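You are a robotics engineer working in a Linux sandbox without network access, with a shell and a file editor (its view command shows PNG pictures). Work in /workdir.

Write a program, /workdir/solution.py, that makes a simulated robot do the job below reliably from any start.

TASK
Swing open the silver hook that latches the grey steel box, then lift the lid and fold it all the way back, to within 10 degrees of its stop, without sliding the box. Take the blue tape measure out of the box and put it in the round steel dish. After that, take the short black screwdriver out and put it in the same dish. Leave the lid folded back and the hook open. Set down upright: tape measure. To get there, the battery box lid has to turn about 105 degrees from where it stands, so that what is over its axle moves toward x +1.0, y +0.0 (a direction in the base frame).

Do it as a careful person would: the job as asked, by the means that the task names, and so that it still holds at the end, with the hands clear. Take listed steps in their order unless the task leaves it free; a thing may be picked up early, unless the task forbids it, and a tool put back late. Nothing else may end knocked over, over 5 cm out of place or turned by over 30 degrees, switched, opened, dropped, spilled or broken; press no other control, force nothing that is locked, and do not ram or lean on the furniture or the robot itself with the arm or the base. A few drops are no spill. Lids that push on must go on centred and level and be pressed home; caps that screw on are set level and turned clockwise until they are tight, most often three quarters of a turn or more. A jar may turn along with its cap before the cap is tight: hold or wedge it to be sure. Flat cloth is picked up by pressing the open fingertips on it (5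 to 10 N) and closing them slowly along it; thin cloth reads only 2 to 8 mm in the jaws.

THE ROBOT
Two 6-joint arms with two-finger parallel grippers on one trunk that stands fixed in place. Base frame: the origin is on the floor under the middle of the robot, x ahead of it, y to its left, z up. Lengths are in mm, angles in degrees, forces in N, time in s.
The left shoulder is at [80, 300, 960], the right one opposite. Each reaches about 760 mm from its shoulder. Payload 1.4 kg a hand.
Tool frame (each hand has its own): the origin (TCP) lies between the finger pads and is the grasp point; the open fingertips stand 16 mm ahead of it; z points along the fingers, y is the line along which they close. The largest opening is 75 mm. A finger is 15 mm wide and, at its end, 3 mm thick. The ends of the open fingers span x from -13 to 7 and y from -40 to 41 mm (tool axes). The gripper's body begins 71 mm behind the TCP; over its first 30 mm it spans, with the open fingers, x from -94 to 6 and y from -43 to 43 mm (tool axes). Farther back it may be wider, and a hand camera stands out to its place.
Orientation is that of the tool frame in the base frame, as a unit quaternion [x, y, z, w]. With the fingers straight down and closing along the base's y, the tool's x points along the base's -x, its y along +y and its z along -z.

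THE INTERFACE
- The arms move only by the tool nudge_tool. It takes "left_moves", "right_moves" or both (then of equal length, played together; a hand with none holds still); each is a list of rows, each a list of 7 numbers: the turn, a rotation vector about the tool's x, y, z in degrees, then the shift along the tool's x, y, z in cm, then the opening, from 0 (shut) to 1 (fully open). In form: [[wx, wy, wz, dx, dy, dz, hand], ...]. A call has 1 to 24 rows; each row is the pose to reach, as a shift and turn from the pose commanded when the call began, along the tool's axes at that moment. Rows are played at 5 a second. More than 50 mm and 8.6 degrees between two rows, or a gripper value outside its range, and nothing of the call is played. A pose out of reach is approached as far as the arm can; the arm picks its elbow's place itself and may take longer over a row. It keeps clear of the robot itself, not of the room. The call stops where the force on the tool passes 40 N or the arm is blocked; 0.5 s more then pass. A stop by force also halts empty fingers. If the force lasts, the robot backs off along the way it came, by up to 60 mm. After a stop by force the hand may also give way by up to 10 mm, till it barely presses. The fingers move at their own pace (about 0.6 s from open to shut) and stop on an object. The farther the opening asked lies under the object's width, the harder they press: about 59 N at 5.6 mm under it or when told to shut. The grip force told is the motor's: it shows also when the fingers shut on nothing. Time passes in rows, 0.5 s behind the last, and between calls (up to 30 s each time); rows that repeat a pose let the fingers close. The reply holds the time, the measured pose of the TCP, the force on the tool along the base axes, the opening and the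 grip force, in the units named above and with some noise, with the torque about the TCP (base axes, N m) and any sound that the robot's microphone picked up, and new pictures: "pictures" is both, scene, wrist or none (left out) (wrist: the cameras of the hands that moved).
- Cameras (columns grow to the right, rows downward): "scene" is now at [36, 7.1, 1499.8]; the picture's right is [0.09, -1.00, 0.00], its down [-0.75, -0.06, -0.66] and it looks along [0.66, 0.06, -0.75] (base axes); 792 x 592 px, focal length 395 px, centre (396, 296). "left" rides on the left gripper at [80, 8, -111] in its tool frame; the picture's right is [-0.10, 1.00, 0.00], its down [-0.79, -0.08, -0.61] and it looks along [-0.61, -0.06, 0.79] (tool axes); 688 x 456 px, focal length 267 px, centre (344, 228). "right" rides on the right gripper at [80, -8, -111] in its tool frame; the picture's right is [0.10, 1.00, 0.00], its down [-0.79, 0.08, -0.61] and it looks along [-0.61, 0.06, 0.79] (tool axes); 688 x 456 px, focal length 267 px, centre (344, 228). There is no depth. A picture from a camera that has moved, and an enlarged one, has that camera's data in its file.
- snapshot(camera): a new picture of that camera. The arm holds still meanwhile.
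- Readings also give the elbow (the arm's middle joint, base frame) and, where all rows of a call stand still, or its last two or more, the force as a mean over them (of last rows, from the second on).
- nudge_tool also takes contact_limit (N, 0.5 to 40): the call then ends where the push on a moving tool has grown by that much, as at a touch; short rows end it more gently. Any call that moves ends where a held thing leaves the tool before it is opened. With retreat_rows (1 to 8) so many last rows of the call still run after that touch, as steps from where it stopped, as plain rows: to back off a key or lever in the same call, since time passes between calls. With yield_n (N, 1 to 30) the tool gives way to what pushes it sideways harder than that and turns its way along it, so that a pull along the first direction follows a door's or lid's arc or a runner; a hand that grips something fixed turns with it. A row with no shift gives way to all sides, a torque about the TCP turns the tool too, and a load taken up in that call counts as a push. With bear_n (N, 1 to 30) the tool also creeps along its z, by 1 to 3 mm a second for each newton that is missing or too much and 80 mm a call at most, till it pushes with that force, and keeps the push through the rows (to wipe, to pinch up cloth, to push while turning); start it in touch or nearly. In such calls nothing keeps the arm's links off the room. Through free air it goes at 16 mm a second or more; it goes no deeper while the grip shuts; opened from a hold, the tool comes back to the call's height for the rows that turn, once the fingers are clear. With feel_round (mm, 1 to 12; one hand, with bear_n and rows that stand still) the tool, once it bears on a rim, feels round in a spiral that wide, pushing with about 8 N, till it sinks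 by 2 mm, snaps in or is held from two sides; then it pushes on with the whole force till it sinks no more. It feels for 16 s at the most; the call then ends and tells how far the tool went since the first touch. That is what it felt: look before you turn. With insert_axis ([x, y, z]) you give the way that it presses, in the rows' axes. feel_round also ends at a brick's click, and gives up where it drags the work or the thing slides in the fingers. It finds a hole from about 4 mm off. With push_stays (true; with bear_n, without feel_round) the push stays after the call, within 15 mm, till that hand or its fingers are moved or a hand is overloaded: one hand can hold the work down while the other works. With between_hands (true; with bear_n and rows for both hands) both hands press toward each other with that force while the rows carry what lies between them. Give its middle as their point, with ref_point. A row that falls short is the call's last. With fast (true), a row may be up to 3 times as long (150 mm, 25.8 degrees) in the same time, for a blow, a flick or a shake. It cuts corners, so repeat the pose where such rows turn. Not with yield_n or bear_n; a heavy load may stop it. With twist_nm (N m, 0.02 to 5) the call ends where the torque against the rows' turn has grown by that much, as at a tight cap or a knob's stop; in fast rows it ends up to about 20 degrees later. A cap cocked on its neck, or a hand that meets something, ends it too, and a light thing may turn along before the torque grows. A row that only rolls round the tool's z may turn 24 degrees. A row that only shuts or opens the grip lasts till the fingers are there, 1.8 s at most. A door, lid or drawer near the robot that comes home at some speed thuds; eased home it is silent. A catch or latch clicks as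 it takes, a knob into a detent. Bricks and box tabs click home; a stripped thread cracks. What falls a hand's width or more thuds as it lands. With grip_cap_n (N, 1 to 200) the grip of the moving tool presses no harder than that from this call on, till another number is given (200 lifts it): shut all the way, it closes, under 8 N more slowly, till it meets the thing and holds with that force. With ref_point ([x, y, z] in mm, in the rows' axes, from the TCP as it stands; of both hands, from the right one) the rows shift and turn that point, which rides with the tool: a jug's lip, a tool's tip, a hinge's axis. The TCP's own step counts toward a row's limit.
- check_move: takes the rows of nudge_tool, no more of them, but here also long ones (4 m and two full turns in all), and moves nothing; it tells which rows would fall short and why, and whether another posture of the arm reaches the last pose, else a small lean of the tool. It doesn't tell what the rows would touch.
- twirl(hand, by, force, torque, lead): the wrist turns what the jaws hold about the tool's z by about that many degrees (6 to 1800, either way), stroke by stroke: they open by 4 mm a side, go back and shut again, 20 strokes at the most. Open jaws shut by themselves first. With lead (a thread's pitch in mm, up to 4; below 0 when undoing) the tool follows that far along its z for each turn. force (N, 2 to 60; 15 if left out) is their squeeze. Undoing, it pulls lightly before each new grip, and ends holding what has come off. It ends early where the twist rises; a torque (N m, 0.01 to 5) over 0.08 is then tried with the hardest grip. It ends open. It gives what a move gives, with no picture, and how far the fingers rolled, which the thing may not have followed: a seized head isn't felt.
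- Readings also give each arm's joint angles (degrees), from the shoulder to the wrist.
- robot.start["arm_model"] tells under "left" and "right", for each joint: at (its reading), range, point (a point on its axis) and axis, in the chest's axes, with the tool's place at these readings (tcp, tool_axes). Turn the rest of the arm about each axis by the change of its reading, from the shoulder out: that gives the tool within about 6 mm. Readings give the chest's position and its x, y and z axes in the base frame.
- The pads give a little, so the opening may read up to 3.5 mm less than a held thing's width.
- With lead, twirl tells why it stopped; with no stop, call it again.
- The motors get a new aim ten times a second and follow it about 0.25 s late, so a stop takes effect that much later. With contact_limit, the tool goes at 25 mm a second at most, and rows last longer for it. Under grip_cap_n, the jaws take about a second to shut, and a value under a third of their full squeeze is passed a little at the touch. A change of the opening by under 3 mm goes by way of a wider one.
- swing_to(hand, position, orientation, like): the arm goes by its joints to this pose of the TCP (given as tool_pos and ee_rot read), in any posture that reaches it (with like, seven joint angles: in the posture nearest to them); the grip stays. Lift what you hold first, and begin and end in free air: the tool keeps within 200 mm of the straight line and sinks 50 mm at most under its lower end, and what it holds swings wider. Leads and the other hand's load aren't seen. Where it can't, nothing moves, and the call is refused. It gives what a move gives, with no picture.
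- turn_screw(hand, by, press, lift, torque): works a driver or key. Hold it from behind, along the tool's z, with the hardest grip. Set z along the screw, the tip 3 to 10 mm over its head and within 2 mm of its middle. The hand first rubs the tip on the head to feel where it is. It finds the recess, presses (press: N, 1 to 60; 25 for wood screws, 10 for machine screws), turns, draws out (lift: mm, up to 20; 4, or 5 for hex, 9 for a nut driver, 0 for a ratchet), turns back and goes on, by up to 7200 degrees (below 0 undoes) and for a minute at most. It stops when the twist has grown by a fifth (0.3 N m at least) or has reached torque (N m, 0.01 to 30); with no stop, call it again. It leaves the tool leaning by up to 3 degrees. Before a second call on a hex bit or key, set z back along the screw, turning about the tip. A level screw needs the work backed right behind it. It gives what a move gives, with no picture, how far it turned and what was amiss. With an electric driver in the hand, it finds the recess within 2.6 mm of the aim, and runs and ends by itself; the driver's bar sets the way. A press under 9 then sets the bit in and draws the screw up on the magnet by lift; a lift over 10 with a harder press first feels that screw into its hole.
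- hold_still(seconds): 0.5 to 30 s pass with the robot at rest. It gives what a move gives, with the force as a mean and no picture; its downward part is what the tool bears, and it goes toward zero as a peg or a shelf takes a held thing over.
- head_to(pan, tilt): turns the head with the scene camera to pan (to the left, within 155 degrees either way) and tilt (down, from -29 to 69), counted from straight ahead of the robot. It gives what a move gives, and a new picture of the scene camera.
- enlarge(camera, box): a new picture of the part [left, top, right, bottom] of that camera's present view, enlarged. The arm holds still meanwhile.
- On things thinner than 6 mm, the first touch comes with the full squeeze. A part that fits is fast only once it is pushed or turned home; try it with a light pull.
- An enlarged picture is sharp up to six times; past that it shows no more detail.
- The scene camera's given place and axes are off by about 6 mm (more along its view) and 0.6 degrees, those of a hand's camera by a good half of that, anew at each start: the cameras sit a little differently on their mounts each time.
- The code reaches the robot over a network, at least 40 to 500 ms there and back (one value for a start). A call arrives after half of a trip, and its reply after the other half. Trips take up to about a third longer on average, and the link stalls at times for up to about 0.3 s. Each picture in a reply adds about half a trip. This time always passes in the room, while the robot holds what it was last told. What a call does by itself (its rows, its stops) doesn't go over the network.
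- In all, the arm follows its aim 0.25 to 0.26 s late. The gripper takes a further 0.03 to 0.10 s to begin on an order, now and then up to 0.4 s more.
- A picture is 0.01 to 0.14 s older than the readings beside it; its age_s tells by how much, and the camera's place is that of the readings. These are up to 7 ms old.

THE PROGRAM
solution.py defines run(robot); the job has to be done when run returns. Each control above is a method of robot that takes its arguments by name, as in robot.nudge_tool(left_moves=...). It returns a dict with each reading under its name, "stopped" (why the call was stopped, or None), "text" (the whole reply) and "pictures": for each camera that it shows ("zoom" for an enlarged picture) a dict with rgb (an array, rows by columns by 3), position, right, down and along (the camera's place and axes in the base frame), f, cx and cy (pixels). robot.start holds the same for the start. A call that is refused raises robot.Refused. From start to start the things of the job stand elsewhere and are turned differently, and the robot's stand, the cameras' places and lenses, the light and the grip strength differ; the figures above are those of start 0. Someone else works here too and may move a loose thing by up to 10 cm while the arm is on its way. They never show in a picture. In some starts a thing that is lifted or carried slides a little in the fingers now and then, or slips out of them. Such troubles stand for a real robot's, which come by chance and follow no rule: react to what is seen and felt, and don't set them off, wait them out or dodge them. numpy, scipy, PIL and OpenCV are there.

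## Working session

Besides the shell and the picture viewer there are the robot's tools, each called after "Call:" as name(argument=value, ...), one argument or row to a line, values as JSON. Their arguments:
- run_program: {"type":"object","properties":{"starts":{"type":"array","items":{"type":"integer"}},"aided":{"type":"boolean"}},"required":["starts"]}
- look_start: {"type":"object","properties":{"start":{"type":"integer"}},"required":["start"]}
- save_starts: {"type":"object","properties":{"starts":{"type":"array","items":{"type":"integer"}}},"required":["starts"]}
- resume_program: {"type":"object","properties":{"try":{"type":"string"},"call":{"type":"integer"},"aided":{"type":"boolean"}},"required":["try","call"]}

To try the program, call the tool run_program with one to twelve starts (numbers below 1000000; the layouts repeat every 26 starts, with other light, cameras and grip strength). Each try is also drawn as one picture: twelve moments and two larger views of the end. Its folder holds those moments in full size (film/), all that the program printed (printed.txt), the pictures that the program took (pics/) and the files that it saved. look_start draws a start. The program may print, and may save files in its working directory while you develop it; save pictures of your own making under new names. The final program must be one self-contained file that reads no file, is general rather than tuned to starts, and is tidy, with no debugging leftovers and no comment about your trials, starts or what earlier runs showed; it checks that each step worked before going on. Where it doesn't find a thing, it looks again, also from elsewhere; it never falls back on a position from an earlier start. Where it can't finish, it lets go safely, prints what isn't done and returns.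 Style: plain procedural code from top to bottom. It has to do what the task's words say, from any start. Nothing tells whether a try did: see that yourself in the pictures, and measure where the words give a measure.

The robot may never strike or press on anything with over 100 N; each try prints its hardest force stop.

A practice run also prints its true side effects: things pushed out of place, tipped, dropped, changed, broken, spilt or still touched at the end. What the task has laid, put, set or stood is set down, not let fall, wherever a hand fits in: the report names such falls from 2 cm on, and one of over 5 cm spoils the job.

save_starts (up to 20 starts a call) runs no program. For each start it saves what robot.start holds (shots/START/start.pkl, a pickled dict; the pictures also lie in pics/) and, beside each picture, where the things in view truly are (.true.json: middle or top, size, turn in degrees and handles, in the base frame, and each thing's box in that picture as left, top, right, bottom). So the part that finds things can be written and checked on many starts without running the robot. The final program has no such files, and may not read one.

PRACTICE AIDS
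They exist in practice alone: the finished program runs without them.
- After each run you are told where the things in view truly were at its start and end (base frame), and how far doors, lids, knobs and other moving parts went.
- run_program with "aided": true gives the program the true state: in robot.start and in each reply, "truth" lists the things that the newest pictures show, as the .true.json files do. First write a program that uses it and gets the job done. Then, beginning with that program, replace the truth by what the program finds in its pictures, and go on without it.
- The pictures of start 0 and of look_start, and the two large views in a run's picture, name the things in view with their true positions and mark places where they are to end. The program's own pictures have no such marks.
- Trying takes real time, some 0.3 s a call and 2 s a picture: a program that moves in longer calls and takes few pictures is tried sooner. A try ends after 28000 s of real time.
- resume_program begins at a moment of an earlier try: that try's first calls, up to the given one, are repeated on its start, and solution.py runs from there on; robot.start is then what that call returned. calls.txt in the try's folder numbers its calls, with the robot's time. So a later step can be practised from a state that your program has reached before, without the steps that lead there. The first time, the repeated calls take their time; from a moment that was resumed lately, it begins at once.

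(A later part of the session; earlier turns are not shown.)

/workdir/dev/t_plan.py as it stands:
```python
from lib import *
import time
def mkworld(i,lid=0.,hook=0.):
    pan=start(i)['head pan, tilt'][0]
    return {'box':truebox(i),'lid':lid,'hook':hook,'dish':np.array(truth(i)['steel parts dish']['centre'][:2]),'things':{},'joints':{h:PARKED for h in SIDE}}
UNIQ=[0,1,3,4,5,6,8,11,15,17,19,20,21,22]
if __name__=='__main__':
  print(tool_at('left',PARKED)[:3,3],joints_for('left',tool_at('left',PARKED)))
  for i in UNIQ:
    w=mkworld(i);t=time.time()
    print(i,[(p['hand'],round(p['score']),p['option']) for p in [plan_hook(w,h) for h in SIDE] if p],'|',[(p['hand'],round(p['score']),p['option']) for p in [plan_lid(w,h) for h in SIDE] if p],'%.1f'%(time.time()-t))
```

```bash
cd /workdir/dev; cat p88_carry.py p9_run.py
```

```text
# ---------------------------------------------------------------- moving the things

def locate_dish_from_head(rig):
    """Looks for the dish where it was last seen and beside the box. Tells whether it was found."""
    world = rig["world"]
    points = [apply(world["box"], (u, v, DISH_RIM)) for u, v in ((0, -300), (0, 300), (0, -700), (0, 700))]
    for point in points if world["dish"] is None else [np.r_[world["dish"], DISH_RIM]]:
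        place = find_dish(world, face(rig, point), point, 400 if world["dish"] is None else 130)
        if place is not None:
            middle = apply(inv(world["box"]), (*place, DISH_RIM))
            closer = find_dish(world, view_of(rig, middle - (130, 130, 40), middle + (130, 130, 0)), place, 40)
            world["dish"] = place if closer is None else closer
            return True
    return False


def survey_pose(world, hand, point):
    """A pose from which the hand's camera looks steeply down on a point of the box frame."""
    options = combinations(range(-180, 180, 20), range(-10, 51, 15), range(-90, 91, 45), (0, 60, 120))
    axes = tool_axes(*options[:, :3].T)
    target = apply(world["box"], point)
    toward_arm = unit((BASE_X - target[0], SIDE[hand] * BASE_Y - target[1], 0))
    tools = frames(axes, target + 190 * UP + options[:, 3:] * toward_arm)
    cameras = tools @ camera_mount(hand)
    ways = unit(target - cameras[:, :3, 3])
    local = np.einsum("nji,nj->ni", cameras[:, :3, :3], ways)
    aside = np.maximum(np.abs(local[:, 0] / local[:, 2]), np.abs(local[:, 1] / local[:, 2] + 0.45))
    usable = (joints_for(hand, tools)[1] > 5) & (local[:, 2] > 0)
    balls = hand_balls(hand, FULL_OPENING)
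    best, score = best_of(np.where(usable, -40 * aside ** 2 - 100 * (1 + ways[:, 2]), -np.inf),
                          lambda batch: gap_score(clearance(world, hand, tools[batch], balls), 20, 40))
    return None if best is None else {"hand": hand, "tool": tools[best], "score": score}


def look_for(rig, names):
    """Finds things anew, in the box, in the dish and on the bench: first from the head, and then from a hand."""
    world = rig["world"]
    for name in names:
        world["things"].pop(name, None)

    def all_found(view, middle, half):
        for name in names:
            pose = None if name in world["things"] else find_thing(world, view, name, middle, half)
            if pose is not None:
                world["things"][name] = pose
        return all(name in world["things"] for name in names)

    park_both(rig)
    locate_dish_from_head(rig)
    dish = apply(inv(world["box"]), (*world["dish"], 0))[:2]
    for middle, half in (((0, 0), (95, 190)), (dish, (70, 70)), ((-15, -350), (145, 170)), ((-130, 0), (30, 220))):
        if all_found(view_of(rig, (*np.subtract(middle, half) - 25, TABLE), (*np.add(middle, half) + 25, RIM)), middle, half):
            return
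    for middle in ((-20, -60), (-20, 80), dish, (-20, -140), (-20, 150), (-20, -260)):
        plan = best_plan([survey_pose(world, hand, (*middle, BOX_FLOOR)) for hand in SIDE])
        if plan:
            park(rig, OTHER[plan["hand"]])
            set_fingers(rig, plan["hand"], FULL_OPENING, 1)
            travel(rig, plan["hand"], plan["tool"])
            view, box_seen = locate_hand(rig, plan["hand"])
            locate_dish(rig, plan["hand"], view, box_seen)
            if all_found(view, middle, (115, 140)):
                return
    raise GiveUp("the " + " and the ".join(name for name in names if name not in world["things"]) + " could not be found")


def in_dish(world, name):
    return name in world["things"] and norm(apply(world["things"][name], GRIP_POINT[name])[:2] - world["dish"]) < 56


def lookout_over(rig, hand, tool):
    """A pose well above a grip or set-down, from which the hand's camera has it well in its picture."""
    options = combinations((HOVER, 110, 130, 150), range(-36, 37, 9))
    poses = backed_off(tool, options[:, :1]) @ frames(spin(options[:, 1:] * (0, 1, 0)), np.zeros(3))
    cameras = poses @ camera_mount(hand)
    aside = np.degrees(np.arccos((unit(tool[:3, 3] - cameras[:, :3, 3]) * cameras[:, :3, 2]).sum(axis=1)))
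    scores = 0.1 * options[:, 0] - 0.2 * np.abs(options[:, 1]) - np.maximum(aside - 21, 0)
    scores -= 2 * np.maximum(25 - clearance(rig["world"], hand, poses, tool_balls(rig, hand)), 0)
    return poses[np.argmax(scores - 20 * np.maximum(5 - joints_for(hand, poses)[1], 0))]


def take_hold(rig, name, plan, must_see):
    """Closes the fingers on a thing and tells whether they hold it. Where it lies otherwise than planned, that is noted."""
    world, hand = rig["world"], plan["hand"]
    planned, tool = world["things"][name], plan["tool"]
    park(rig, OTHER[hand])
    set_fingers(rig, hand, plan["opening"], 1)
    travel(rig, hand, lookout_over(rig, hand, tool))
    for last_look in (False, True):
        view, _ = locate_hand(rig, hand, 0.5 if last_look else 1.0)
        pose = see_again(world, view, name)
        if pose is None and must_see:
            if last_look:
                glide(rig, hand, [backed_off(tool, HOVER)])
            del world["things"][name]
            return False
        pose = world["things"][name] = world["things"][name] if pose is None else pose
        change = inv(planned) @ pose
        if norm(change[:2, 3]) > 9 or norm(spin_of(change[:3, :3])) > 12:
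            return False
        tool = shifted(plan["tool"], apply(pose, GRIP_POINT[name]) - apply(planned, GRIP_POINT[name]))
        if not last_look:
            travel(rig, hand, backed_off(tool, NEAR), 20)
        settle(rig, hand, backed_off(tool, NEAR), 4.0)
    glide(rig, hand, [backed_off(tool, 9)], 10)
    if norm(true_pose(rig, hand)[:3, 3] - backed_off(tool, 9)[:3, 3]) < 14:
        settle(rig, hand, tool)
        set_fingers(rig, hand, 0, 2)
    del world["things"][name]
    if not is_holding(rig, hand):
        let_go(rig, hand, plan["opening"])
    return is_holding(rig, hand)


def lift(rig, name, plan):
    """Lifts the thing in the fingers and tells whether it has come along."""
    hand = plan["hand"]
    rig["held"][hand], tool = (name, plan["held"]), true_pose(rig, hand)
    for height, step in ((20, 6), (HOVER, 15)):
        glide(rig, hand, [backed_off(tool, height)], step)
        if not is_holding(rig, hand):
            let_go(rig, hand, plan["opening"])
            return False
    hand_view(rig, hand)
    return True


def drag(rig, plan):
    """Slides the thing in the fingers along what it rests on, and lets go of it."""
    hand = plan["hand"]
    glide(rig, hand, plan["moves"] @ shifted(true_pose(rig, hand), 2 * UP), 6)
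    let_go(rig, hand, plan["opening"])


def let_go(rig, hand, opening):
    """Opens the fingers and draws the hand straight away."""
    rig["held"][hand] = None
    set_fingers(rig, hand, opening, 3)
    pose = true_pose(rig, hand)
    glide(rig, hand, [backed_off(pose, NEAR)], 7)
    glide(rig, hand, [backed_off(pose, HOVER)], 20)


def lower_to_rest(rig, hand, tool):
    """Lowers the load in small steps until it is borne. Returns how far above the planned height that was."""
    glide(rig, hand, [backed_off(tool, 24)], 8)
    lags = [lag_of(rig, hand)[2]]
    for _ in range(14):
        miss = tool[:3, 3] - true_pose(rig, hand)[:3, 3]
        if not is_holding(rig, hand) or len(lags) > 1 and lags[-1] > max(np.median(lags) + 6, lags[-2] + 2):
            break
        play(rig, hand, [shifted(rig["command"][hand], (*np.clip(0.5 * miss[:2], -3, 3), -5))])
        lags.append(lag_of(rig, hand)[2])
    play(rig, hand, [shifted(rig["command"][hand], 4 * UP)])
    return -miss[2]


def check_dish(rig, hand, doubt):
    """Looks at the dish from a hand, and at the tape measure in it. Returns the view and whether the dish is seen."""
    world, before = rig["world"], rig["world"]["dish"]
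    tape_inside = in_dish(world, TAPE)
    view, box_seen = locate_hand(rig, hand, doubt)
    seen = locate_dish(rig, hand, view, box_seen)
    if tape_inside:
        world["things"][TAPE] = shifted(world["things"][TAPE], (*(world["dish"] - before), 0))
        pose = see_again(world, view, TAPE)
        if pose is not None:
            world["things"][TAPE] = pose
    return view, seen


def come_over(rig, hand, way, in_the_dish):
    """Brings a load to just over its spot. Returns how far that spot has shifted, or None where a new plan is needed."""
    world, load, anchor, shift = rig["world"], rig["held"][hand], rig["world"]["dish"], np.zeros(3)
    for last_look in (False, True):
        tool = shifted(way["tool"], shift)
        travel(rig, hand, *((backed_off(tool, NEAR), 15) if last_look else (lookout_over(rig, hand, tool), 25)))
        if not is_holding(rig, hand):
            return None
        if not check_dish(rig, hand, 0.5 if last_look else 1.0)[1] and in_the_dish and not last_look:
            locate_dish_from_head(rig)
        shift = np.r_[world["dish"] - anchor, 0] * in_the_dish
        if norm(shift) > 12 or rig["held"][hand] is not load:
            return None
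    return shift


def set_down(rig, name, hand, spots):
    """Takes a held thing to one of some spots (None: in the dish), and notes where the hand then sees it."""
    world, slack = rig["world"], 16
    for _ in range(9):
        way = best_set_down(world, hand, name, rig["held"][hand][1], spots or spots_in_dish(world, name))
        if way is None:
            spots = rests(world, name)
            continue
        shift = come_over(rig, hand, way, spots is None)
        too_high = np.inf if shift is None else lower_to_rest(rig, hand, shifted(way["tool"], shift))
        if not is_holding(rig, hand):
            let_go(rig, hand, RELEASE_OPENING)
            return
        if too_high < slack:
            let_go(rig, hand, RELEASE_OPENING)
            set_fingers(rig, hand, FULL_OPENING, 2)
            view, _ = check_dish(rig, hand, 0.7)
            pose = see_again(dict(world, things={**world["things"], name: shifted(way["spot"], shift)}), view, name)
            if pose is not None:
                world["things"][name] = pose
            return
        if shift is not None:
            slack += 6
            glide(rig, hand, [backed_off(true_pose(rig, hand), NEAR)])
    raise GiveUp(f"the {name} cannot be set down")


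def move_to_dish(rig, name):
    world, last = rig["world"], None
    for attempt in range(10):
        must_see = True
        if name not in world["things"]:
            look_for(rig, [name])
            must_see = last is None or norm(world["things"][name][:3, 3] - last[:3, 3]) > 6
        if in_dish(world, name):
            return
        last = world["things"][name]
        idle = dict(world, joints={hand: PARKED for hand in SIDE})
        plan = plan_move(idle, name)
        if plan is None and not must_see:
            break
        if plan is None:
            del world["things"][name]
        elif take_hold(rig, name, plan, must_see):
            if "moves" in plan:
                drag(rig, plan)
            elif lift(rig, name, plan):
                set_down(rig, name, plan["hand"], plan["rests"])
    raise GiveUp(f"the {name} cannot be taken to the dish")


def look_over_dish(rig):
    """With the arms clear, makes sure of where the things are."""
    world = rig["world"]
    park_both(rig)
    middle = apply(inv(world["box"]), (*world["dish"], DISH_RIM))
    view = view_of(rig, middle - (100, 100, 40), middle + (100, 100, 40))
    missing = [name for name in (TAPE, DRIVER) if see_again(world, view, name) is None]
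    if missing:
        look_for(rig, missing)


# ---------------------------------------------------------------- the job

def new_rig(robot):
    """All that the program knows about the robot and the room."""
    world = {"box": None, "lid": 0.0, "hook": 0.0, "dish": None, "things": {}, "joints": {}}
    rig = {"robot": robot, "world": world, "read": {}, "width": {}, "force": {}, "head_error": np.eye(4),
           "opening": dict.fromkeys(SIDE, FULL_OPENING), "held": dict.fromkeys(SIDE), "adrift": dict.fromkeys(SIDE, True),
           "bias": dict.fromkeys(SIDE, np.zeros(6)), "mount": {hand: camera_mount(hand) for hand in SIDE}}
    take_in(rig, robot.start)
    rig["command"] = dict(rig["read"])
    return rig


def stand_down(rig):
    """Puts down whatever a hand still holds, and takes the hands away."""
    for hand in SIDE:
        try:
            if rig["held"][hand] and is_holding(rig, hand):
                name = rig["held"][hand][0]
                set_down(rig, name, hand, rests(rig["world"], name))
            if rig["world"]["box"] is not None:
                park(rig, hand)
        except (GiveUp, rig["robot"].Refused) as reason:
            print(f"The {hand} hand stays where it is: {reason}.")


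def run(robot):
    rig = new_rig(robot)
    world = rig["world"]
    to_do = ["open the hook", "fold back the lid", "put the tape measure in the dish", "put the screwdriver in the dish"]
    try:
        for hand in SIDE:
            calibrate_camera(rig, hand, robot.start["pictures"][hand])
        raise_arms(rig)
        locate_box(rig, robot.start["head pan, tilt"][0])
        if not locate_dish_from_head(rig):
            raise GiveUp("the dish was not found")
        for step in (open_hook, open_lid):
            try:
                step(rig)
            except GiveUp:
                park_both(rig)
                locate_box(rig, np.degrees(np.arctan2(world["box"][1, 3], world["box"][0, 3])))
                step(rig)
            to_do.pop(0)
        look_for(rig, [TAPE, DRIVER])
        move_to_dish(rig, TAPE)
        to_do.pop(0)
        move_to_dish(rig, DRIVER)
        to_do[0] = "make sure that both things are in the dish"
        look_over_dish(rig)
        for name in (TAPE, DRIVER):
            move_to_dish(rig, name)
        to_do[0] = "leave the lid folded back and the hook open"
        check_box(rig)
        to_do.pop(0)
    except (GiveUp, robot.Refused) as reason:
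        print(f"Stopped: {reason}. Not done: {'; '.join(to_do)}.")
    stand_down(rig)
    if not to_do:
        print("Done: hook open, lid folded back, tape measure and screwdriver in the dish.")
```

```bash
cd /workdir/dev; cat p0_head.py p4_world.py; grep FAIL mc1.txt | cut -c1-260; cat t_mc.py t_carry.py
```

```text
"""Unlatch and open the steel box, then move the tape measure and the screwdriver to the dish.

Lengths are in mm and angles in degrees. The box frame has its origin on the floor under the
middle of the box; u runs from the front to the hinges, v to the left and z up.
"""
import functools

import cv2
import numpy as np
from scipy import ndimage
from scipy.spatial.transform import Rotation

TABLE = 760.0
RIM = 883.0
LID_TOP = 908.0
HINGE = np.array([102.0, 0.0, 884.0])
HOOK_PIVOT = np.array([-106.0, 0.0, 855.0])
LID_STOP = 105.0
LID_TIPPED = 90.0
LID_WEIGHT = 3.2
HOOK_STOP = 70.0
UP = np.array([0.0, 0.0, 1.0])
SIDE = {"left": 1.0, "right": -1.0}
OTHER = {"left": "right", "right": "left"}
RANDOM = np.random.default_rng(0)


class GiveUp(Exception):
    """A step cannot be finished."""


# ---------------------------------------------------------------- geometry

def frame(rotation=None, origin=(0, 0, 0)):
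    T = np.eye(4)
    if rotation is not None:
        T[:3, :3] = rotation
    T[:3, 3] = origin
    return T


def spin(vector):
    """Rotation matrix of a rotation vector in degrees."""
    return Rotation.from_rotvec(np.asarray(vector, float), degrees=True).as_matrix()


def spin_of(matrix):
    return Rotation.from_matrix(matrix).as_rotvec(degrees=True)


def turn_about(point, vector):
    R = spin(vector)
    return frame(R, point - R @ point)


def apply(T, points):
    return np.asarray(points, float) @ T[:3, :3].T + T[:3, 3]


def inv(T):
    return frame(T[:3, :3].T, -T[:3, :3].T @ T[:3, 3])


def norm(vectors):
    return np.linalg.norm(vectors, axis=-1)


def unit(vectors):
    vectors = np.asarray(vectors, float)
    return vectors / (norm(vectors)[..., None] + 1e-12)


def wrap(angle, period=360.0):
    return (angle + period / 2) % period - period / 2


def flat_frame(x, y, yaw, z=0.0):
    return frame(spin([0, 0, yaw]), (x, y, z))


def frames(rotations, origins):
    shape = np.broadcast_shapes(rotations.shape[:-2], np.shape(origins)[:-1])
    T = np.zeros(shape + (4, 4))
    T[..., :3, :3], T[..., :3, 3], T[..., 3, 3] = rotations, origins, 1
    return T


def combinations(*ranges):
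    return np.stack(np.meshgrid(*ranges, indexing="ij"), axis=-1).reshape(-1, len(ranges)).astype(float)


def lid_frame(angle):
    return turn_about(HINGE, [0, angle, 0])


def hook_frame(angle):
    return turn_about(HOOK_PIVOT, [angle, 0, 0])


# ---------------------------------------------------------------- clearance and free paths

DISH_RADIUS, DISH_RIM, DISH_FLOOR = 75.0, 802.0, 774.0
BOX_FLOOR = 764.0
# A thing's frame lies under its middle as it should stand or lie, with x along its length.
TAPE, DRIVER = "tape measure", "screwdriver"
THING_BLOCKS = {TAPE: [((-36, -16, 0), (36, 16, 48)), ((-26, -16, 48), (26, 16, 66))],
                DRIVER: [((-47, -17, 0), (5, 17, 33)), ((5, -3, 13), (47, 3, 19))]}
WEIGHT = {TAPE: 2.6, DRIVER: 0.8}
LID_BLOCKS = [((-100, -195, 884), (100, 195, LID_TOP)), ((-120, 60, 899), (-100, 130, 902)), ((-113, -4, 890), (-100, 4, 897))]
HOOK_BLOCKS = [((-109, -13, 848), (-100, 7, 904)), ((-124, -13.3, 877), (-109, -8.3, 897))]
# Beside and behind the strip of bench on which the job lies, other things stand: keep above them.
CLUTTER_BLOCKS = [((125, -900, 700), (1200, 900, 825)), ((-200, 235, 700), (125, 900, 800)),
                  ((110, 400, 700), (1200, 900, 965)), ((330, -900, 700), (1200, 900, 900))]
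TRUNK_BLOCKS = [((-80, -415, 860), (152, 415, 895)), ((-80, -45, 860), (15, 45, 1560)),
                ((15, 255, 860), (120, 345, 1000)), ((15, -345, 860), (120, -255, 1000))]


def line_of(a, b, spacing):
    a, b = np.array(a, float), np.array(b, float)
    return a + np.linspace(0, 1, int(np.ceil(norm(b - a) / spacing)) + 1)[:, None] * (b - a)


def finger_points(opening, spacing=7.0):
    """Points along the edges of both fingers, in the tool frame."""
    points = []
    for side in (1, -1):
        cuts = np.array([[(x, side * (opening / 2 + y), z) for x in (far, 7) for y in (0, thick)] for z, far, thick in FINGER_CUTS])
        for a, b in zip(cuts, cuts[1:]):
            points += [line_of(p, q, spacing if p[2] > -20 else 2 * spacing)[:-1] for p, q in zip(a, b)]
        points += [line_of(cut[1], cut[3], 2 * spacing)[1:-1] for cut in cuts]
    return np.vstack(points)


def palm_balls(hand):
    """The gripper's body and its camera as balls (x, y, z, radius) in the tool frame."""
    balls = [(x, y, -75, 14) for x in (-82, -56, -30, -5) for y in (-32, -11, 11, 32)]
    balls += [(-44, 0, z, 32) for z in (-105, -135, -165)] + [(-80, 0, -105, 14), (85, 8 * SIDE[hand], -120, 21)]
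    return np.array(balls + [(x, 4 * SIDE[hand], -123, 8) for x in range(-5, 70, 12)], float)


def hand_balls(hand, opening):
    fingers = finger_points(opening)
    return np.vstack([np.c_[fingers, np.zeros(len(fingers))], palm_balls(hand)])


def arm_balls(hand, joints):
    """Centres and radii of balls that cover the arm from the elbow to the wrist."""
    chain = arm_chain(hand, joints)[0]
    shoulder, elbow, pitch_joint, wrist = (chain[..., i, :] for i in range(4))
    motor = unit(np.cross(wrist - pitch_joint, np.cross(UP, elbow - shoulder + pitch_joint - shoulder)))
    centres = [shoulder + (elbow - shoulder) * 0.7, elbow, pitch_joint, wrist, wrist + 50 * motor]
    centres += [elbow + (pitch_joint - elbow) * share for share in (0.2, 0.4, 0.6, 0.8)]
    return np.stack(centres, axis=-2), np.array([45, 60, 45, 38, 45, 48, 45, 42, 42], float)


def block_distance(columns, low, high):
    x, y, z = (np.abs(column - (a + b) / 2) - (b - a) / 2 for column, a, b in zip(columns, low, high))
    outside = np.sqrt(np.maximum(x, 0) ** 2 + np.maximum(y, 0) ** 2 + np.maximum(z, 0) ** 2)
    return outside + np.minimum(np.maximum(np.maximum(x, y), z), 0)


def blocks_distance(points, T, blocks):
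    local = apply(inv(T), points.reshape(-1, 3)).T.astype(np.float32, order="C")
    return np.min([block_distance(local, low, high) for low, high in blocks], axis=0).reshape(points.shape[:-1])


def dish_distance(world, points):
    radius, over = norm(points[..., :2] - world["dish"]), points[..., 2] - DISH_RIM
    wall = np.maximum(radius - DISH_RADIUS, 69 + 0.25 * np.minimum(over, 0) - radius)
    return np.hypot(np.maximum(wall, 0), np.maximum(over, 0)) + np.minimum(np.maximum(wall, over), 0)


def centres_of(poses, balls):
    return balls[:, :3] @ poses[:, :3, :3].transpose(0, 2, 1) + poses[:, None, :3, 3]


def wall_distance(world, points):
    u, v, z = np.moveaxis(apply(inv(world["box"]), points).astype(np.float32), -1, 0)
    du, dv = np.abs(u) - 98.5, np.abs(v) - 193.5
    across = np.hypot(np.maximum(du, 0), np.maximum(dv, 0)) + np.minimum(np.maximum(du, dv), 0)
    return np.hypot(np.maximum(np.abs(across) - 1.5, 0), np.maximum(z - RIM, 0))


def room_distance(world, points, without=()):
    """Distance of points (base frame) from everything but the arms and the parts named in without."""
    box = world["box"]
    parts = [wall_distance(world, points), blocks_distance(points, box, CLUTTER_BLOCKS), blocks_distance(points, np.eye(4), TRUNK_BLOCKS) - 6]
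    if "floor" not in without:
        parts.append(points[..., 2] - BOX_FLOOR)
    if "lid" not in without:
        parts.append(blocks_distance(points, box @ lid_frame(world["lid"]), LID_BLOCKS))
    if "hook" not in without:
        parts.append(blocks_distance(points, box @ hook_frame(world["hook"]), HOOK_BLOCKS))
    if world["dish"] is not None and "dish" not in without:
        parts.append(dish_distance(world, points))
    for name, T in world["things"].items():
        if name not in without:
            parts.append(blocks_distance(points, T, THING_BLOCKS[name]))
    return np.min(parts, axis=0)


def clearance(world, hand, tools, balls, without=()):
    """Least gap between the arm (with these balls on its tool) and the room, for each tool pose."""
    joints = joints_for(hand, tools)[0]
    centres, radii = arm_balls(hand, joints)
    points = np.concatenate([centres_of(tools, balls), centres], axis=1)
    radii = np.r_[balls[:, 3], radii]
    gap = (room_distance(world, points, without) - radii).min(axis=1)
    other = OTHER[hand]
    other_centres, other_radii = arm_balls(other, world["joints"][other])
    other_hand = apply(tool_at(other, world["joints"][other]), [(-40, 0, -50), (-44, 0, -120), (85, 0, -120)])
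    other_centres, other_radii = np.vstack([other_centres, other_hand]), np.r_[other_radii, 90, 50, 30]
    apart = norm(points[:, radii > 13, None] - other_centres) - radii[radii > 13, None] - other_radii
    return np.minimum(gap, apart.min(axis=(1, 2)) - 30)


def joint_line(a, b, spacing=2.0):
    return a + np.linspace(0, 1, int(np.ceil(np.abs((b - a) * (1, 1, 0.8, 0.5, 0.4, 0.3)).max() / spacing)) + 2)[:, None] * (b - a)


def free_path(world, hand, start, goal, balls, margin):
    """Corners of a path in joint angles that keeps clear of the room, or None."""
    ends = tool_at(hand, np.array([start, goal]))
    end_gaps = clearance(world, hand, ends, balls)
    least_room = min(4.0, joints_for(hand, ends)[1].min() - 1)

    def is_free(a, b):
        tools = tool_at(hand, joint_line(a, b))
        if joints_for(hand, tools)[1].min() < least_room:
            return False
        needed = np.minimum(margin, (end_gaps - 3 + 0.2 * norm(tools[:, None, :3, 3] - ends[:, :3, 3])).min(axis=1))
        return all((clearance(world, hand, tools[k::3], balls) >= needed[k::3]).all() for k in range(min(3, len(tools))))

    def lifted(q):
        for rise in (40, 90, 150, 220):
            T = tool_at(hand, q)
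            T[2, 3] += rise
            higher, room = joints_for(hand, T)
            if room > 4:
                yield higher

    trees = [[[start]], [[goal]]]
    guesses = [start, goal, *lifted(start), *lifted(goal)]
    if is_free(start, goal):
        return [start, goal]
    for attempt in range(350):
        if attempt + 2 < len(guesses):
            aim = guesses[attempt + 2]
        else:
            a, b = (guesses[i] for i in RANDOM.integers(len(guesses), size=2))
            aim = a + RANDOM.random() * (b - a) + RANDOM.normal(size=6) * (0.3 + attempt / 150) * (10, 20, 20, 15, 10, 10)
        reached = []
        for tree in trees:
            branch = min(tree, key=lambda corners: norm(corners[-1] - aim))
            if is_free(branch[-1], aim):
                tree.append(branch + [aim])
                reached.append(tree[-1])
        if len(reached) == 2:
            corners = reached[0] + reached[1][-2::-1]
            path = [start]
            while len(corners) > 1:
                skip = next(k for k in range(len(corners) - 1, 0, -1) if k == 1 or is_free(corners[0], corners[k]))
                corners = corners[skip:]
                path.append(corners[0])
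            return path
    return None

FAIL 2 L21 dish [  11. -292.] l -41 o58[0,40,0,0,0,17]->(-110,-270,-45) -39 3s | r -20 o58[0,63,0,0,2,9]->(-4,-319,-29) -0 1s || drag l -1 [0, -10, 0, 0, 0, 13]->(-10,60,-89) 11s | drag l -1 [0, -10, 0, 0, 0, 13]->(-10,60,-89) 12s | drag l -1 [0, -10, 0, 0, 0,
FAIL 24 L9 tape [-78.  -5. -90.] NONE
FAIL 27 L0 tape [-63. -14. -68.] NONE
FAIL 29 L24 dish [ -77. -483.] r -31 o75[180,20,6,-15,2,15]->(-54,-460,-45) -17 3s || drag r -3 [180, 50, 6, 0, 0, 10]->(-10,19,-89) 34s | drag r -2 [180, 40, 0, 0, 0, 13]->(-10,19,-89) 51s | drag r -2 [180, 40, 0, 0, 0, 13]->(-10,19,-89) 32s | drag r -2 [180,
FAIL 30 L2 tape [-64. -25. -84.] NONE
FAIL 45 L24 tape [ -62. -123.  -71.] NONE
FAIL 48 L3 tape [ -65. -127.  -85.] NONE
from t_carry import *
def case(seed):
    rng=np.random.default_rng(seed)
    i=int(rng.integers(26));w=mkworld(i,105.,70.);B=w["box"]
    w["things"]={TAPE:B@flat_frame(-11,-50,-90,764),DRIVER:B@flat_frame(-10,60,-90,764)}
    what=(TAPE,DRIVER,"dish")[seed%3]
    while True:
        a=rng.uniform(0,2*np.pi);d=rng.uniform(55,100)*np.array([np.cos(a),np.sin(a),0])
        if what=="dish":
            p=w["dish"]+d[:2];l=apply(inv(B),(*p,0))
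            if -100<l[0]<70 and l[1]<-278: w["dish"]=p;return i,w,what,l[:2].round(),None
        else:
            P=nudged(w["things"][what],np.r_[0,0,rng.uniform(-30,30),d]);balls=THING_BALLS[what]
            others=dict(w,things={k:v for k,v in w["things"].items() if what==TAPE and k==DRIVER})
            l=apply(inv(B),P[:3,3])
            if abs(l[0])<95 and (room_distance(others,centres_of(P[None],balls),("floor",))-balls[:,3]).min()>3:
                return i,w,what,np.r_[l[:2],spin_of((inv(B)@P)[:3,:3])[2]].round(),P
if __name__=="__main__":
  for seed in (range(int(sys.argv[1]),int(sys.argv[2])) if len(sys.argv)==3 else map(int,sys.argv[2:])):
    i,w,what,l,P=case(seed);out=[]
    for name in (TAPE,DRIVER):
        if what==name: w["things"][name]=P
        if name==DRIVER and what==TAPE: continue
        log=[];ok=sim(w,name,log);out.append(" | ".join(log))
        if not ok: break
    print("ok  " if ok else "FAIL",seed,"L%d"%i,what[:4],l," || ".join(out),flush=True)
from t_plan import *
import sys
def sim(w,name,log):
    for k in range(4):
        t=time.time();p=plan_move(w,name)
        if p is None:
            p=plan_drag(w,name)
            if p is None: log.append("NONE");return False
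            pt=apply(w["things"][name],GRIP_POINT[name])
            w["things"][name]=p["moves"][-1]@turn_about(pt,(0,0,p["yaw"]*(abs(p["yaw"])<=45)))@w["things"][name]
            S=inv(w["box"])@w["things"][name]
            log.append("drag %s %.0f %s->(%d,%d,%d) %.0fs"%(p["hand"][0],p["score"],p["option"].astype(int).tolist(),S[0,3],S[1,3],spin_of(S[:3,:3])[2],time.time()-t));continue
        way=best_set_down(w,p["hand"],name,p["held"],p["rests"] or spots_in_dish(w,name))
        if way is None: log.append("no way");return False
        w["things"][name]=way["spot"];S=inv(w["box"])@way["spot"]
        log.append("%s %.0f o%d%s->(%d,%d,%d) %.0f %.0fs"%(p["hand"][0],p["score"],p["opening"],str(p["option"].astype(int).tolist()).replace(" ",""),S[0,3],S[1,3],spin_of(S[:3,:3])[2],way["score"],time.time()-t))
        if p["rests"] is None: return True
if __name__=="__main__":
  for i in map(int,sys.argv[1:]):
    w=mkworld(i,105.,70.)
    w["things"]={TAPE:w["box"]@flat_frame(-11,-50,-90,764),DRIVER:w["box"]@flat_frame(-10,60,-90,764)}
    for name in (TAPE,DRIVER):
        log=[];sim(w,name,log);print("L%d"%i,name[:4]," | ".join(log),flush=True)
```

```bash
cd /workdir/runs/017_start76; ls; ls pics | tail -22 | tr '\n' ' '; grep -nE '^\[(6[6-9]|7[0-9]) ' log.txt | cut -c1-330; cat ../../dev/devwrap.py | head -90
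```

```text
calls.txt
dev.pkl
film
film.png
log.txt
pics
printed.txt
solution.py
094_right.json 094_right.png 103_scene.json 103_scene.png 104_scene.json 104_scene.png 105_zoom.json 105_zoom.png 106_scene.json 106_scene.png 107_zoom.json 107_zoom.png 108_scene.json 108_scene.png 109_scene.json 109_scene.png 110_zoom.json 110_zoom.png 111_scene.json 111_scene.png 112_zoom.json 112_zoom.png 119:[66 180s]   hand_view  cpu 0.0
120:[66 180s]   fit locate_hand [  2.2  -1.1  -1.3 -11.8  -0.2   1.5] share 0.85 n 308 se [0.1 0.1 0.1 1.3 1.1 0.1]
121:[66 180s]   fit locate_hand [  2.2  -1.1  -1.3 -11.8  -0.2   1.5] share 0.85 n 308 se [0.1 0.1 0.1 1.3 1.1 0.1]
122:[66 180s]   fit locate_hand [  2.2  -1.1  -1.3 -11.8  -0.2   1.5] share 0.86 n 308 se [0.1 0.1 0.1 1.3 1.1 0.1]
123:[66 180s]   fit locate_hand [  2.2  -1.1  -1.3 -11.8  -0.2   1.5] share 0.86 n 308 se [0.1 0.1 0.1 1.3 1.1 0.2]
124:[66 180s]   fit_thing ('tape', array([-10.8, -50.3, 764.5,  90.1]), 0.82) cpu 0.1
125:[66 180s]   fit_thing ('tape', array([-10.8, -50.4, 764.5,  90.1]), 0.84) cpu 0.1
126:[66 180s]   see_again ('tape measure', array([-10.8, -50.4, 764. ,  90.1])) cpu 0.2
127:[66 180s]   free_path 2 cpu 0.0
128:[67 184s] travel<take_hold r at [-10.9 -57.1 867.3] lag [-2.4  1.7  8. ] F [-0.1 -0.4  1. ] w 75.0 
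129:[68 185s] settle<take_hold r at [ -7.9 -58.  858.1] lag [-2.8  1.7  5.9] F [-1.1 -0.9  0. ] w 75.0 
130:[69 185s]   hand_view  cpu 0.0
131:[69 185s]   fit locate_hand [  2.   -1.   -1.4 -11.6  -1.2   0.5] share 0.88 n 168 se [0.1 0.1 0.1 1.3 1.1 0.1]
132:[69 185s]   fit locate_hand [  2.   -1.   -1.4 -11.7  -1.2   0.5] share 0.88 n 168 se [0.1 0.1 0.1 1.3 1.1 0.1]
133:[69 185s]   fit locate_hand [  2.   -1.   -1.4 -11.7  -1.2   0.5] share 0.88 n 168 se [0.1 0.1 0.1 1.3 1.1 0.1]
134:[69 185s]   fit locate_hand [  2.   -1.   -1.4 -11.6  -1.2   0.5] share 0.88 n 168 se [0.1 0.1 0.1 1.3 1.1 0.1]
135:[69 185s]   fit_thing ('tape', array([-11.5, -50.6, 764.4,  92.9]), 0.84) cpu 0.1
136:[69 185s]   fit_thing ('tape', array([-12. , -50.7, 764.4,  94.3]), 0.84) cpu 0.1
137:[69 185s]   see_again ('tape measure', array([-11.5, -50.6, 764. ,  92.9])) cpu 0.2
138:[70 188s] glide<take_hold r at [ -9.1 -55.7 832.7] lag [0.8 0.3 4.3] F [-2.1 -7.6  0.4] w 75.0 
139:[71 189s] settle<take_hold r at [-10.5 -55.2 820.3] lag [2.6 0.5 6.9] F [1.9 3.5 1. ] w 75.0 
140:[72 190s] set_fingers<take_hold r at [-10.5 -53.8 820.2] lag [2.5 2.  6.8] F [-0.8 -2.6  0.6] w 31.5 
141:[72 190s]   take_hold (True, 'tape measure') cpu 5.4
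142:[73 192s] glide<lift r at [-10.9 -58.2 832. ] lag [ -2.4  -8.1 -19.6] F [ 5.  14.5 -2.8] w 31.5 
143:[74 195s] glide<lift r at [ -8.9 -65.  908.4] lag [ -2.   -6.4 -17.7] F [-0.   1.6 -3.4] w 31.5 
144:[75 195s]     TRUTH {'tape': '[-12, -60, 850, -74] tilt 1'}
145:[75 195s]   fit_thing ('tape', array([ -9.4, -60. , 852.4, 106.1]), 0.9) cpu 0.1
146:[75 195s]   fit_thing ('tape', array([-10.3, -58. , 850.9, 105.9]), 0.85) cpu 0.1
147:[75 195s]   fit_thing ('tape', array([ -9.3, -59.7, 837.9, 106.2]), 0.51) cpu 0.1
148:[75 195s]   fit_thing ('tape', array([ -9.2, -60.9, 817.3, 106.1]), 0.26) cpu 0.1
149:[75 195s]   fit_thing ('tape', array([-10. , -58. , 809.5, 106. ]), 0.22) cpu 0.1
150:[75 195s]   hand_view  cpu 0.4
151:[75 195s]   lift (True, 'tape measure') cpu 0.5
152:[75 195s]   best_set_down {'score': -3.0, 'option': [0.0, 0.0], 'rest': False, 'drag': False} [   4.2 -420.6  774.    90. ]
153:[75 195s]   free_path 3 cpu 0.0
154:[76 201s] TEXT heard: thud
155:[76 201s] TEXT stopped in row 19 (right hand): the held thing left the tool; the commanded pose is now the measured one
156:[76 201s] TEXT STOP nudge_tool 'stopped in row 19 (right hand): the held thing left the tool; the commanded pose is now the measured one' right joints allow a turn about the tool's z of: [160.0, -80.0] | heard: thud | stopped in row 19 (right hand): the held thing left the tool; the commanded pose is now the measured one
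157:[76 201s] travel<come_over r at [  49.4 -164.6 1003. ] lag [-2.2  4.5 -5.5] F [-0.1 -0.7  0.2] w 0.2 STOPPED
158:[77 202s] set_fingers<let_go r at [  49.4 -164.5 1003.1] lag [0.1 0.1 0.1] F [-0.8 -1.9 -1.6] w 43.0 
159:[78 204s] glide<let_go r at [  47.3 -169.4 1044.2] lag [0.6 0.1 1.5] F [-3.1 -5.7 -4.3] w 43.0 
160:[79 206s] glide<let_go r at [  43.8 -175.4 1092.4] lag [ 1.1  0.8 -4.7] F [-1.6 -4.1 -4.7] w 43.0 


# ---------------------------------------------------------------- DEV ONLY
import time as _time, pickle as _pickle
np.set_printoptions(precision=1, suppress=True, linewidth=200)
_run, _play, _fit = run, play, fit_edges
_S = {"n": 0, "log": [], "t0": _time.process_time(), "fits": []}


class _Spy:
    def __init__(self, robot):
        self._r = robot
    def __getattr__(self, name):
        a = getattr(self._r, name)
        if name in ("start", "Refused") or not callable(a):
            return a
        def call(**kw):
            _S["n"] += 1
            r = a(**kw)
            if "time" in r: _S["t"] = r["time"]
            if r.get("truth") and r.get("pictures"):
                _S["truth"] = r["truth"]
                _truth(r["truth"])
            for line in r.get("text", "").split("\n"):
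                if not line.startswith(("left_", "right_", "time", "chest", "head pan")) and any(w in line.lower() for w in ("out of reach", "sound", "thud", "click", "hear", "micro", "left the", "slid", "stop")): _say("TEXT", line[:200])
            if r.get("stopped"): _say("TEXT STOP", name, repr(r["stopped"]), " | ".join(l for l in r["text"].split("\n") if not l.startswith(("left_", "right_", "time", "chest", "head pan")))[:500])
            return r
        return call


def _pose(B, P):
    if P is None: return None
    S = inv(B) @ P
    return np.r_[S[:3, 3], np.degrees(np.arctan2(S[1, 0], S[0, 0]))]


def _truth(T):
    T = {t["name"]: t for t in T}
    if "battery box hook" in T:
        h = T["battery box hook"]; a = np.array(h["axis"]); p = np.array(h["pivot"]) + 106 * a
        _S["B"] = flat_frame(p[0], p[1], np.degrees(np.arctan2(a[1], a[0])))
    if "B" not in _S: return
    out = {}
    for n, t in T.items():
        if n in ("tape measure", "stubby screwdriver", "steel parts dish"):
            out[n[:4]] = "%s tilt %s" % (_pose(_S["B"], flat_frame(t["centre"][0], t["centre"][1], t["yaw"], t["foot_top_z"][0])).round().astype(int).tolist(), t["tilt"])
        elif "battery box" in n and "now" in t: out[n[-4:]] = t["now"]
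    out["box"] = _pose(np.eye(4), _S["B"]).round()[[0, 1, 3]].tolist()
    new = {k: v for k, v in out.items() if _S.setdefault("last", {}).get(k) != v}
    _S["last"].update(out)
    if new: _say("    TRUTH", new)


def _say(*a):
    with open("log.txt", "a") as f:
        print("[%d %.0fs]" % (_S["n"], _S.get("t", 0)), *a, file=f)


def play(rig, hand, poses, step=25.0, opening=None):
    import sys
    _S["rig"] = rig
    q0 = rig["world"]["joints"][hand]
    r = _play(rig, hand, poses, step, opening)
    f = sys._getframe(1)
    f = f.f_back if f.f_code.co_name == "sweep" else f
    who = f.f_code.co_name + "<" + f.f_back.f_code.co_name
    B = rig["world"]["box"] if rig["world"]["box"] is not None else np.eye(4)
    err = (rig["read"][hand][:3, 3] - poses[-1][:3, 3]) @ B[:3, :3]
    _say(who, hand[0], "at", apply(inv(B), true_pose(rig, hand)[:3, 3]), "lag", err, "F", rig["force"][hand] @ B[:3, :3], "w", rig["width"][hand], "" if r else "STOPPED")
    _S["log"].append((hand, who, q0, joints_for(hand, poses[-1])[0], joints_for(hand, rig["read"][hand])[0]))
    return r


def fit_edges(view, model, mean, sigma, search=2, ceiling=1.0):
    import sys
    out = _fit(view, model, mean, sigma, search, ceiling)
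    f = sys._getframe(1)
    while f.f_code.co_name.startswith("<") or f.f_code.co_name == "best_fit": f = f.f_back
    if f.f_code.co_name not in ("hook_angle", "fit_thing", "fit_box_from_head", "find_dish"):
        _say("  fit", f.f_code.co_name, out[0], "share %.2f n %d" % out[1:3], "se", out[3])
    return out


def _traced(name, show):
    import sys
    g = sys._getframe(0).f_globals
    if name not in g: return
    fn = g[name]
    def call(*a, **k):
        t = _time.process_time()
```

```bash
cd /workdir/dev; cat p6_move.py
```

```text
# ---------------------------------------------------------------- moving the arms

FULL_OPENING = 75.0
PARKED = np.array([-140.0, 36.0, 38.0, 80.0, 90.0, 0.0])
JOINT_PLAY = np.array([0.2, 0.2, 0.35, 0.35, 0.25, 0.25])
JOINT_FRICTION = np.array([0.15, 0.45, 0.45, 0.45, 0.22, 0.22])
JOINT_STIFFNESS = np.array([80.0, 80.0, 80.0, 10.0, 10.0, 10.0])
SMALL_TURNS = spin(sorted(combinations(*[np.arange(-9, 10, 1.5)] * 3), key=norm))


def take_in(rig, reply):
    """Keeps the newest readings."""
    for hand in SIDE:
        if hand + "_tool_pos" in reply:
            rig["read"][hand] = frame(Rotation.from_quat(reply[hand + "_ee_rot"]).as_matrix(), reply[hand + "_tool_pos"])
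            rig["width"][hand] = float(reply[hand + "_grip_width"])
            rig["force"][hand] = np.array(reply[hand + "_ft_force"], float)
            rig["world"]["joints"][hand] = np.delete(np.array(reply[hand + "_joint angles"], float), 2)
    return reply


def true_pose(rig, hand):
    """Where the tool is, with the error of the readings that its camera last showed taken out."""
    return nudged(rig["read"][hand], rig["bias"][hand])


def as_read(rig, hand, T):
    return nudged(T, -rig["bias"][hand])


def between(a, b, shares):
    turn, shares = spin_of(b[:3, :3] @ a[:3, :3].T), shares[:, None]
    return frames(spin(shares * turn) @ a[:3, :3], a[:3, 3] + shares * (b[:3, 3] - a[:3, 3]))


def shifted(T, shift):
    return frame(T[:3, :3], T[:3, 3] + shift)


def within_reach(hand, T):
    """The pose itself or, past a joint's limit, a like one that the arm can take."""
    joints, room = joints_for(hand, T)
    if room > 0.2:
        return T
    poses = frames(SMALL_TURNS @ T[:3, :3], T[:3, 3])
    fits = joints_for(hand, poses)[1] > 0.2
    return poses[np.argmax(fits)] if fits.any() else tool_at(hand, np.clip(joints, JOINT_LOW + 0.3, JOINT_HIGH - 0.3))


def row_costs(hand, poses, step):
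    """How many rows the way takes up to each of some close poses. A stretched elbow is read truly only while it moves slowly."""
    elbow = joints_for(hand, poses)[0][:, 2]
    turns = norm(spin_of(poses[1:, :3, :3] @ poses[:-1, :3, :3].transpose(0, 2, 1)))
    costs = [norm(np.diff(poses[:, :3, 3], axis=0)) / step, turns / min(7.5, 2 + step / 4),
             np.abs(np.diff(elbow)) / np.interp(elbow[1:], (40, 90), (1.5, 5))]
    return np.r_[0, np.cumsum(np.max(costs, axis=0) + 1e-6)]


def play(rig, hand, poses, step=25.0, opening=None):
    """Commands the tool through poses (as the readings count them). Tells whether the arm went all the way."""
    if opening is not None:
        rig["opening"][hand] = opening
    rows, last, shares = [], rig["command"][hand], np.linspace(0, 1, 13)
    for pose in (within_reach(hand, T) for T in poses):
        costs = row_costs(hand, between(last, pose, shares), step)
        marks = np.linspace(0, costs[-1], max(1, int(costs[-1] + 0.95)) + 1)[1:]
        rows += list(between(last, pose, np.interp(marks, costs, shares)))
        last = pose
    for first in range(0, len(rows), 24):
        part = rows[first:first + 24]
        steps = [inv(rig["command"][hand]) @ pose for pose in part]
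        moves = [[*spin_of(D[:3, :3]).tolist(), *(D[:3, 3] / 10).tolist(), rig["opening"][hand] / FULL_OPENING] for D in steps]
        reply = take_in(rig, rig["robot"].nudge_tool(**{hand + "_moves": moves}, pictures="none"))
        rig["command"][hand] = part[-1]
        if reply["stopped"] or "out of reach" in reply["text"]:
            rig["command"][hand], rig["adrift"][hand] = rig["read"][hand], True
        if reply["stopped"]:
            return False
    return True


def regain(rig, hand):
    """Where an arm's command is no longer known exactly, gives it a new one. Only in free air."""
    if not rig["adrift"][hand]:
        return
    T = within_reach(hand, rig["read"][hand])
    try:
        reply = rig["robot"].swing_to(hand=hand, position=T[:3, 3].tolist(), orientation=Rotation.from_matrix(T[:3, :3]).as_quat().tolist(),
                                      like=np.insert(joints_for(hand, T)[0], 2, 0).tolist())
    except rig["robot"].Refused:
        return
    take_in(rig, reply)
    rig["command"][hand], rig["adrift"][hand] = T, bool(reply["stopped"])


def lag_of(rig, hand):
    """How far the soft arm stands from its command."""
    return rig["read"][hand][:3, 3] - rig["command"][hand][:3, 3]


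def giving_way(hand, joints, forces):
    """How far the soft joints give way while the tool pushes with some forces."""
    levers = tool_at(hand, joints[:, None] + 0.01 * np.eye(6))[..., :3, 3] - tool_at(hand, joints)[:, None, :3, 3]
    return np.degrees((levers * forces[..., None, :]).sum(axis=-1) / np.radians(0.01) / 1000 / JOINT_STIFFNESS)


def pushing(rig, hand, poses, forces):
    """The commands that take the true tool along a path while it pushes with some forces."""
    joints = joints_for(hand, np.array([as_read(rig, hand, T) for T in poses]))[0]
    return tool_at(hand, joints + giving_way(hand, joints, forces) + JOINT_FRICTION * np.tanh(np.gradient(joints, axis=0) / 0.1))


def bearing_up(rig, hand, poses):
    """The commands that hold the tool at some poses under the weight of its load."""
    if not rig["held"][hand]:
        return poses
    joints = joints_for(hand, np.array([within_reach(hand, T) for T in poses]))[0]
    return tool_at(hand, joints + giving_way(hand, joints, WEIGHT[rig["held"][hand][0]] * UP))


def glide(rig, hand, poses, step=15.0):
    """Moves the true tool through poses."""
    return play(rig, hand, bearing_up(rig, hand, [as_read(rig, hand, T) for T in poses]), step)


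def set_fingers(rig, hand, opening, rows=3):
    play(rig, hand, [rig["command"][hand]] * rows, opening=opening)


def settle(rig, hand, T, tolerance=2.0):
    """Works the joints through their friction till the true tool is at T. Only in free air."""
    goal = within_reach(hand, as_read(rig, hand, T))
    wanted = joints_for(hand, goal)[0]
    for _ in range(5):
        if norm(goal[:3, 3] - rig["read"][hand][:3, 3]) < tolerance:
            return
        now, commanded = joints_for(hand, rig["read"][hand])[0], joints_for(hand, rig["command"][hand])[0]
        way = np.sign(wanted - now)
        lead = np.clip(way * (commanded - now), JOINT_PLAY, 4 * JOINT_PLAY)
        play(rig, hand, [tool_at(hand, np.where(np.abs(wanted - now) > 0.08, wanted + way * lead, commanded))])


def tool_balls(rig, hand):
    """Balls that cover a hand and its load, in the tool frame."""
    balls = hand_balls(hand, max(rig["opening"][hand], rig["width"][hand]))
    if rig["held"][hand]:
        name, held = rig["held"][hand]
        balls = np.vstack([balls, moved_balls(held, THING_BALLS[name])])
    return balls


def is_holding(rig, hand):
    return rig["opening"][hand] == 0 and rig["width"][hand] > 22


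def sweep(rig, hand, tools, step):
    """Plays a fine path in calls that each begin and end gently. Tells whether the arm went all the way."""
    costs = row_costs(hand, tools, step)
    calls = int(costs[-1] / 20) + 1
    ramp = np.arange(int(costs[-1] / calls) + 3) + 1.0
    speeds = np.minimum(3, np.minimum(ramp, ramp[::-1]))
    for call in range(calls):
        marks = (call + np.cumsum(speeds) / speeds.sum()) * costs[-1] / calls
        rows = np.minimum(np.searchsorted(costs, marks), len(tools) - 1)
        if not play(rig, hand, bearing_up(rig, hand, tools[rows]), 46):
            return False
    return True


def travel(rig, hand, T, step=35.0):
    """Takes the tool to T along a path on which the arm and its load keep clear of everything known."""
    for margin in (35.0 if rig["held"][hand] else 28.0, 22.0, 16.0):
        regain(rig, hand)
        start, goal = (joints_for(hand, within_reach(hand, pose))[0] for pose in (rig["read"][hand], as_read(rig, hand, T)))
        path = free_path(rig["world"], hand, start, goal, tool_balls(rig, hand), margin)
        if path is None:
            continue
        joints = np.concatenate([joint_line(a, b, 0.05) for a, b in zip(path, path[1:])])
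        if sweep(rig, hand, tool_at(hand, joints), step) or rig["held"][hand] and not is_holding(rig, hand):
            return
    raise GiveUp(f"the {hand} arm has no free path")


def park(rig, hand):
    """Folds an arm out to its side, clear of the work and of the head's view."""
    if np.abs(rig["world"]["joints"][hand] - PARKED).max() > 5:
        travel(rig, hand, nudged(tool_at(hand, PARKED), rig["bias"][hand]), step=45)


def park_both(rig):
    for hand in SIDE:
        park(rig, hand)


def tool_axes(heading, tilt, roll):
    """Fingers that lean from straight down toward a heading, and are then rolled about themselves."""
    angles = np.stack(np.broadcast_arrays(heading, 180.0 - np.asarray(tilt), roll), axis=-1)
    return Rotation.from_euler("ZYZ", angles.reshape(-1, 3), degrees=True).as_matrix().reshape(angles.shape + (3,))
```

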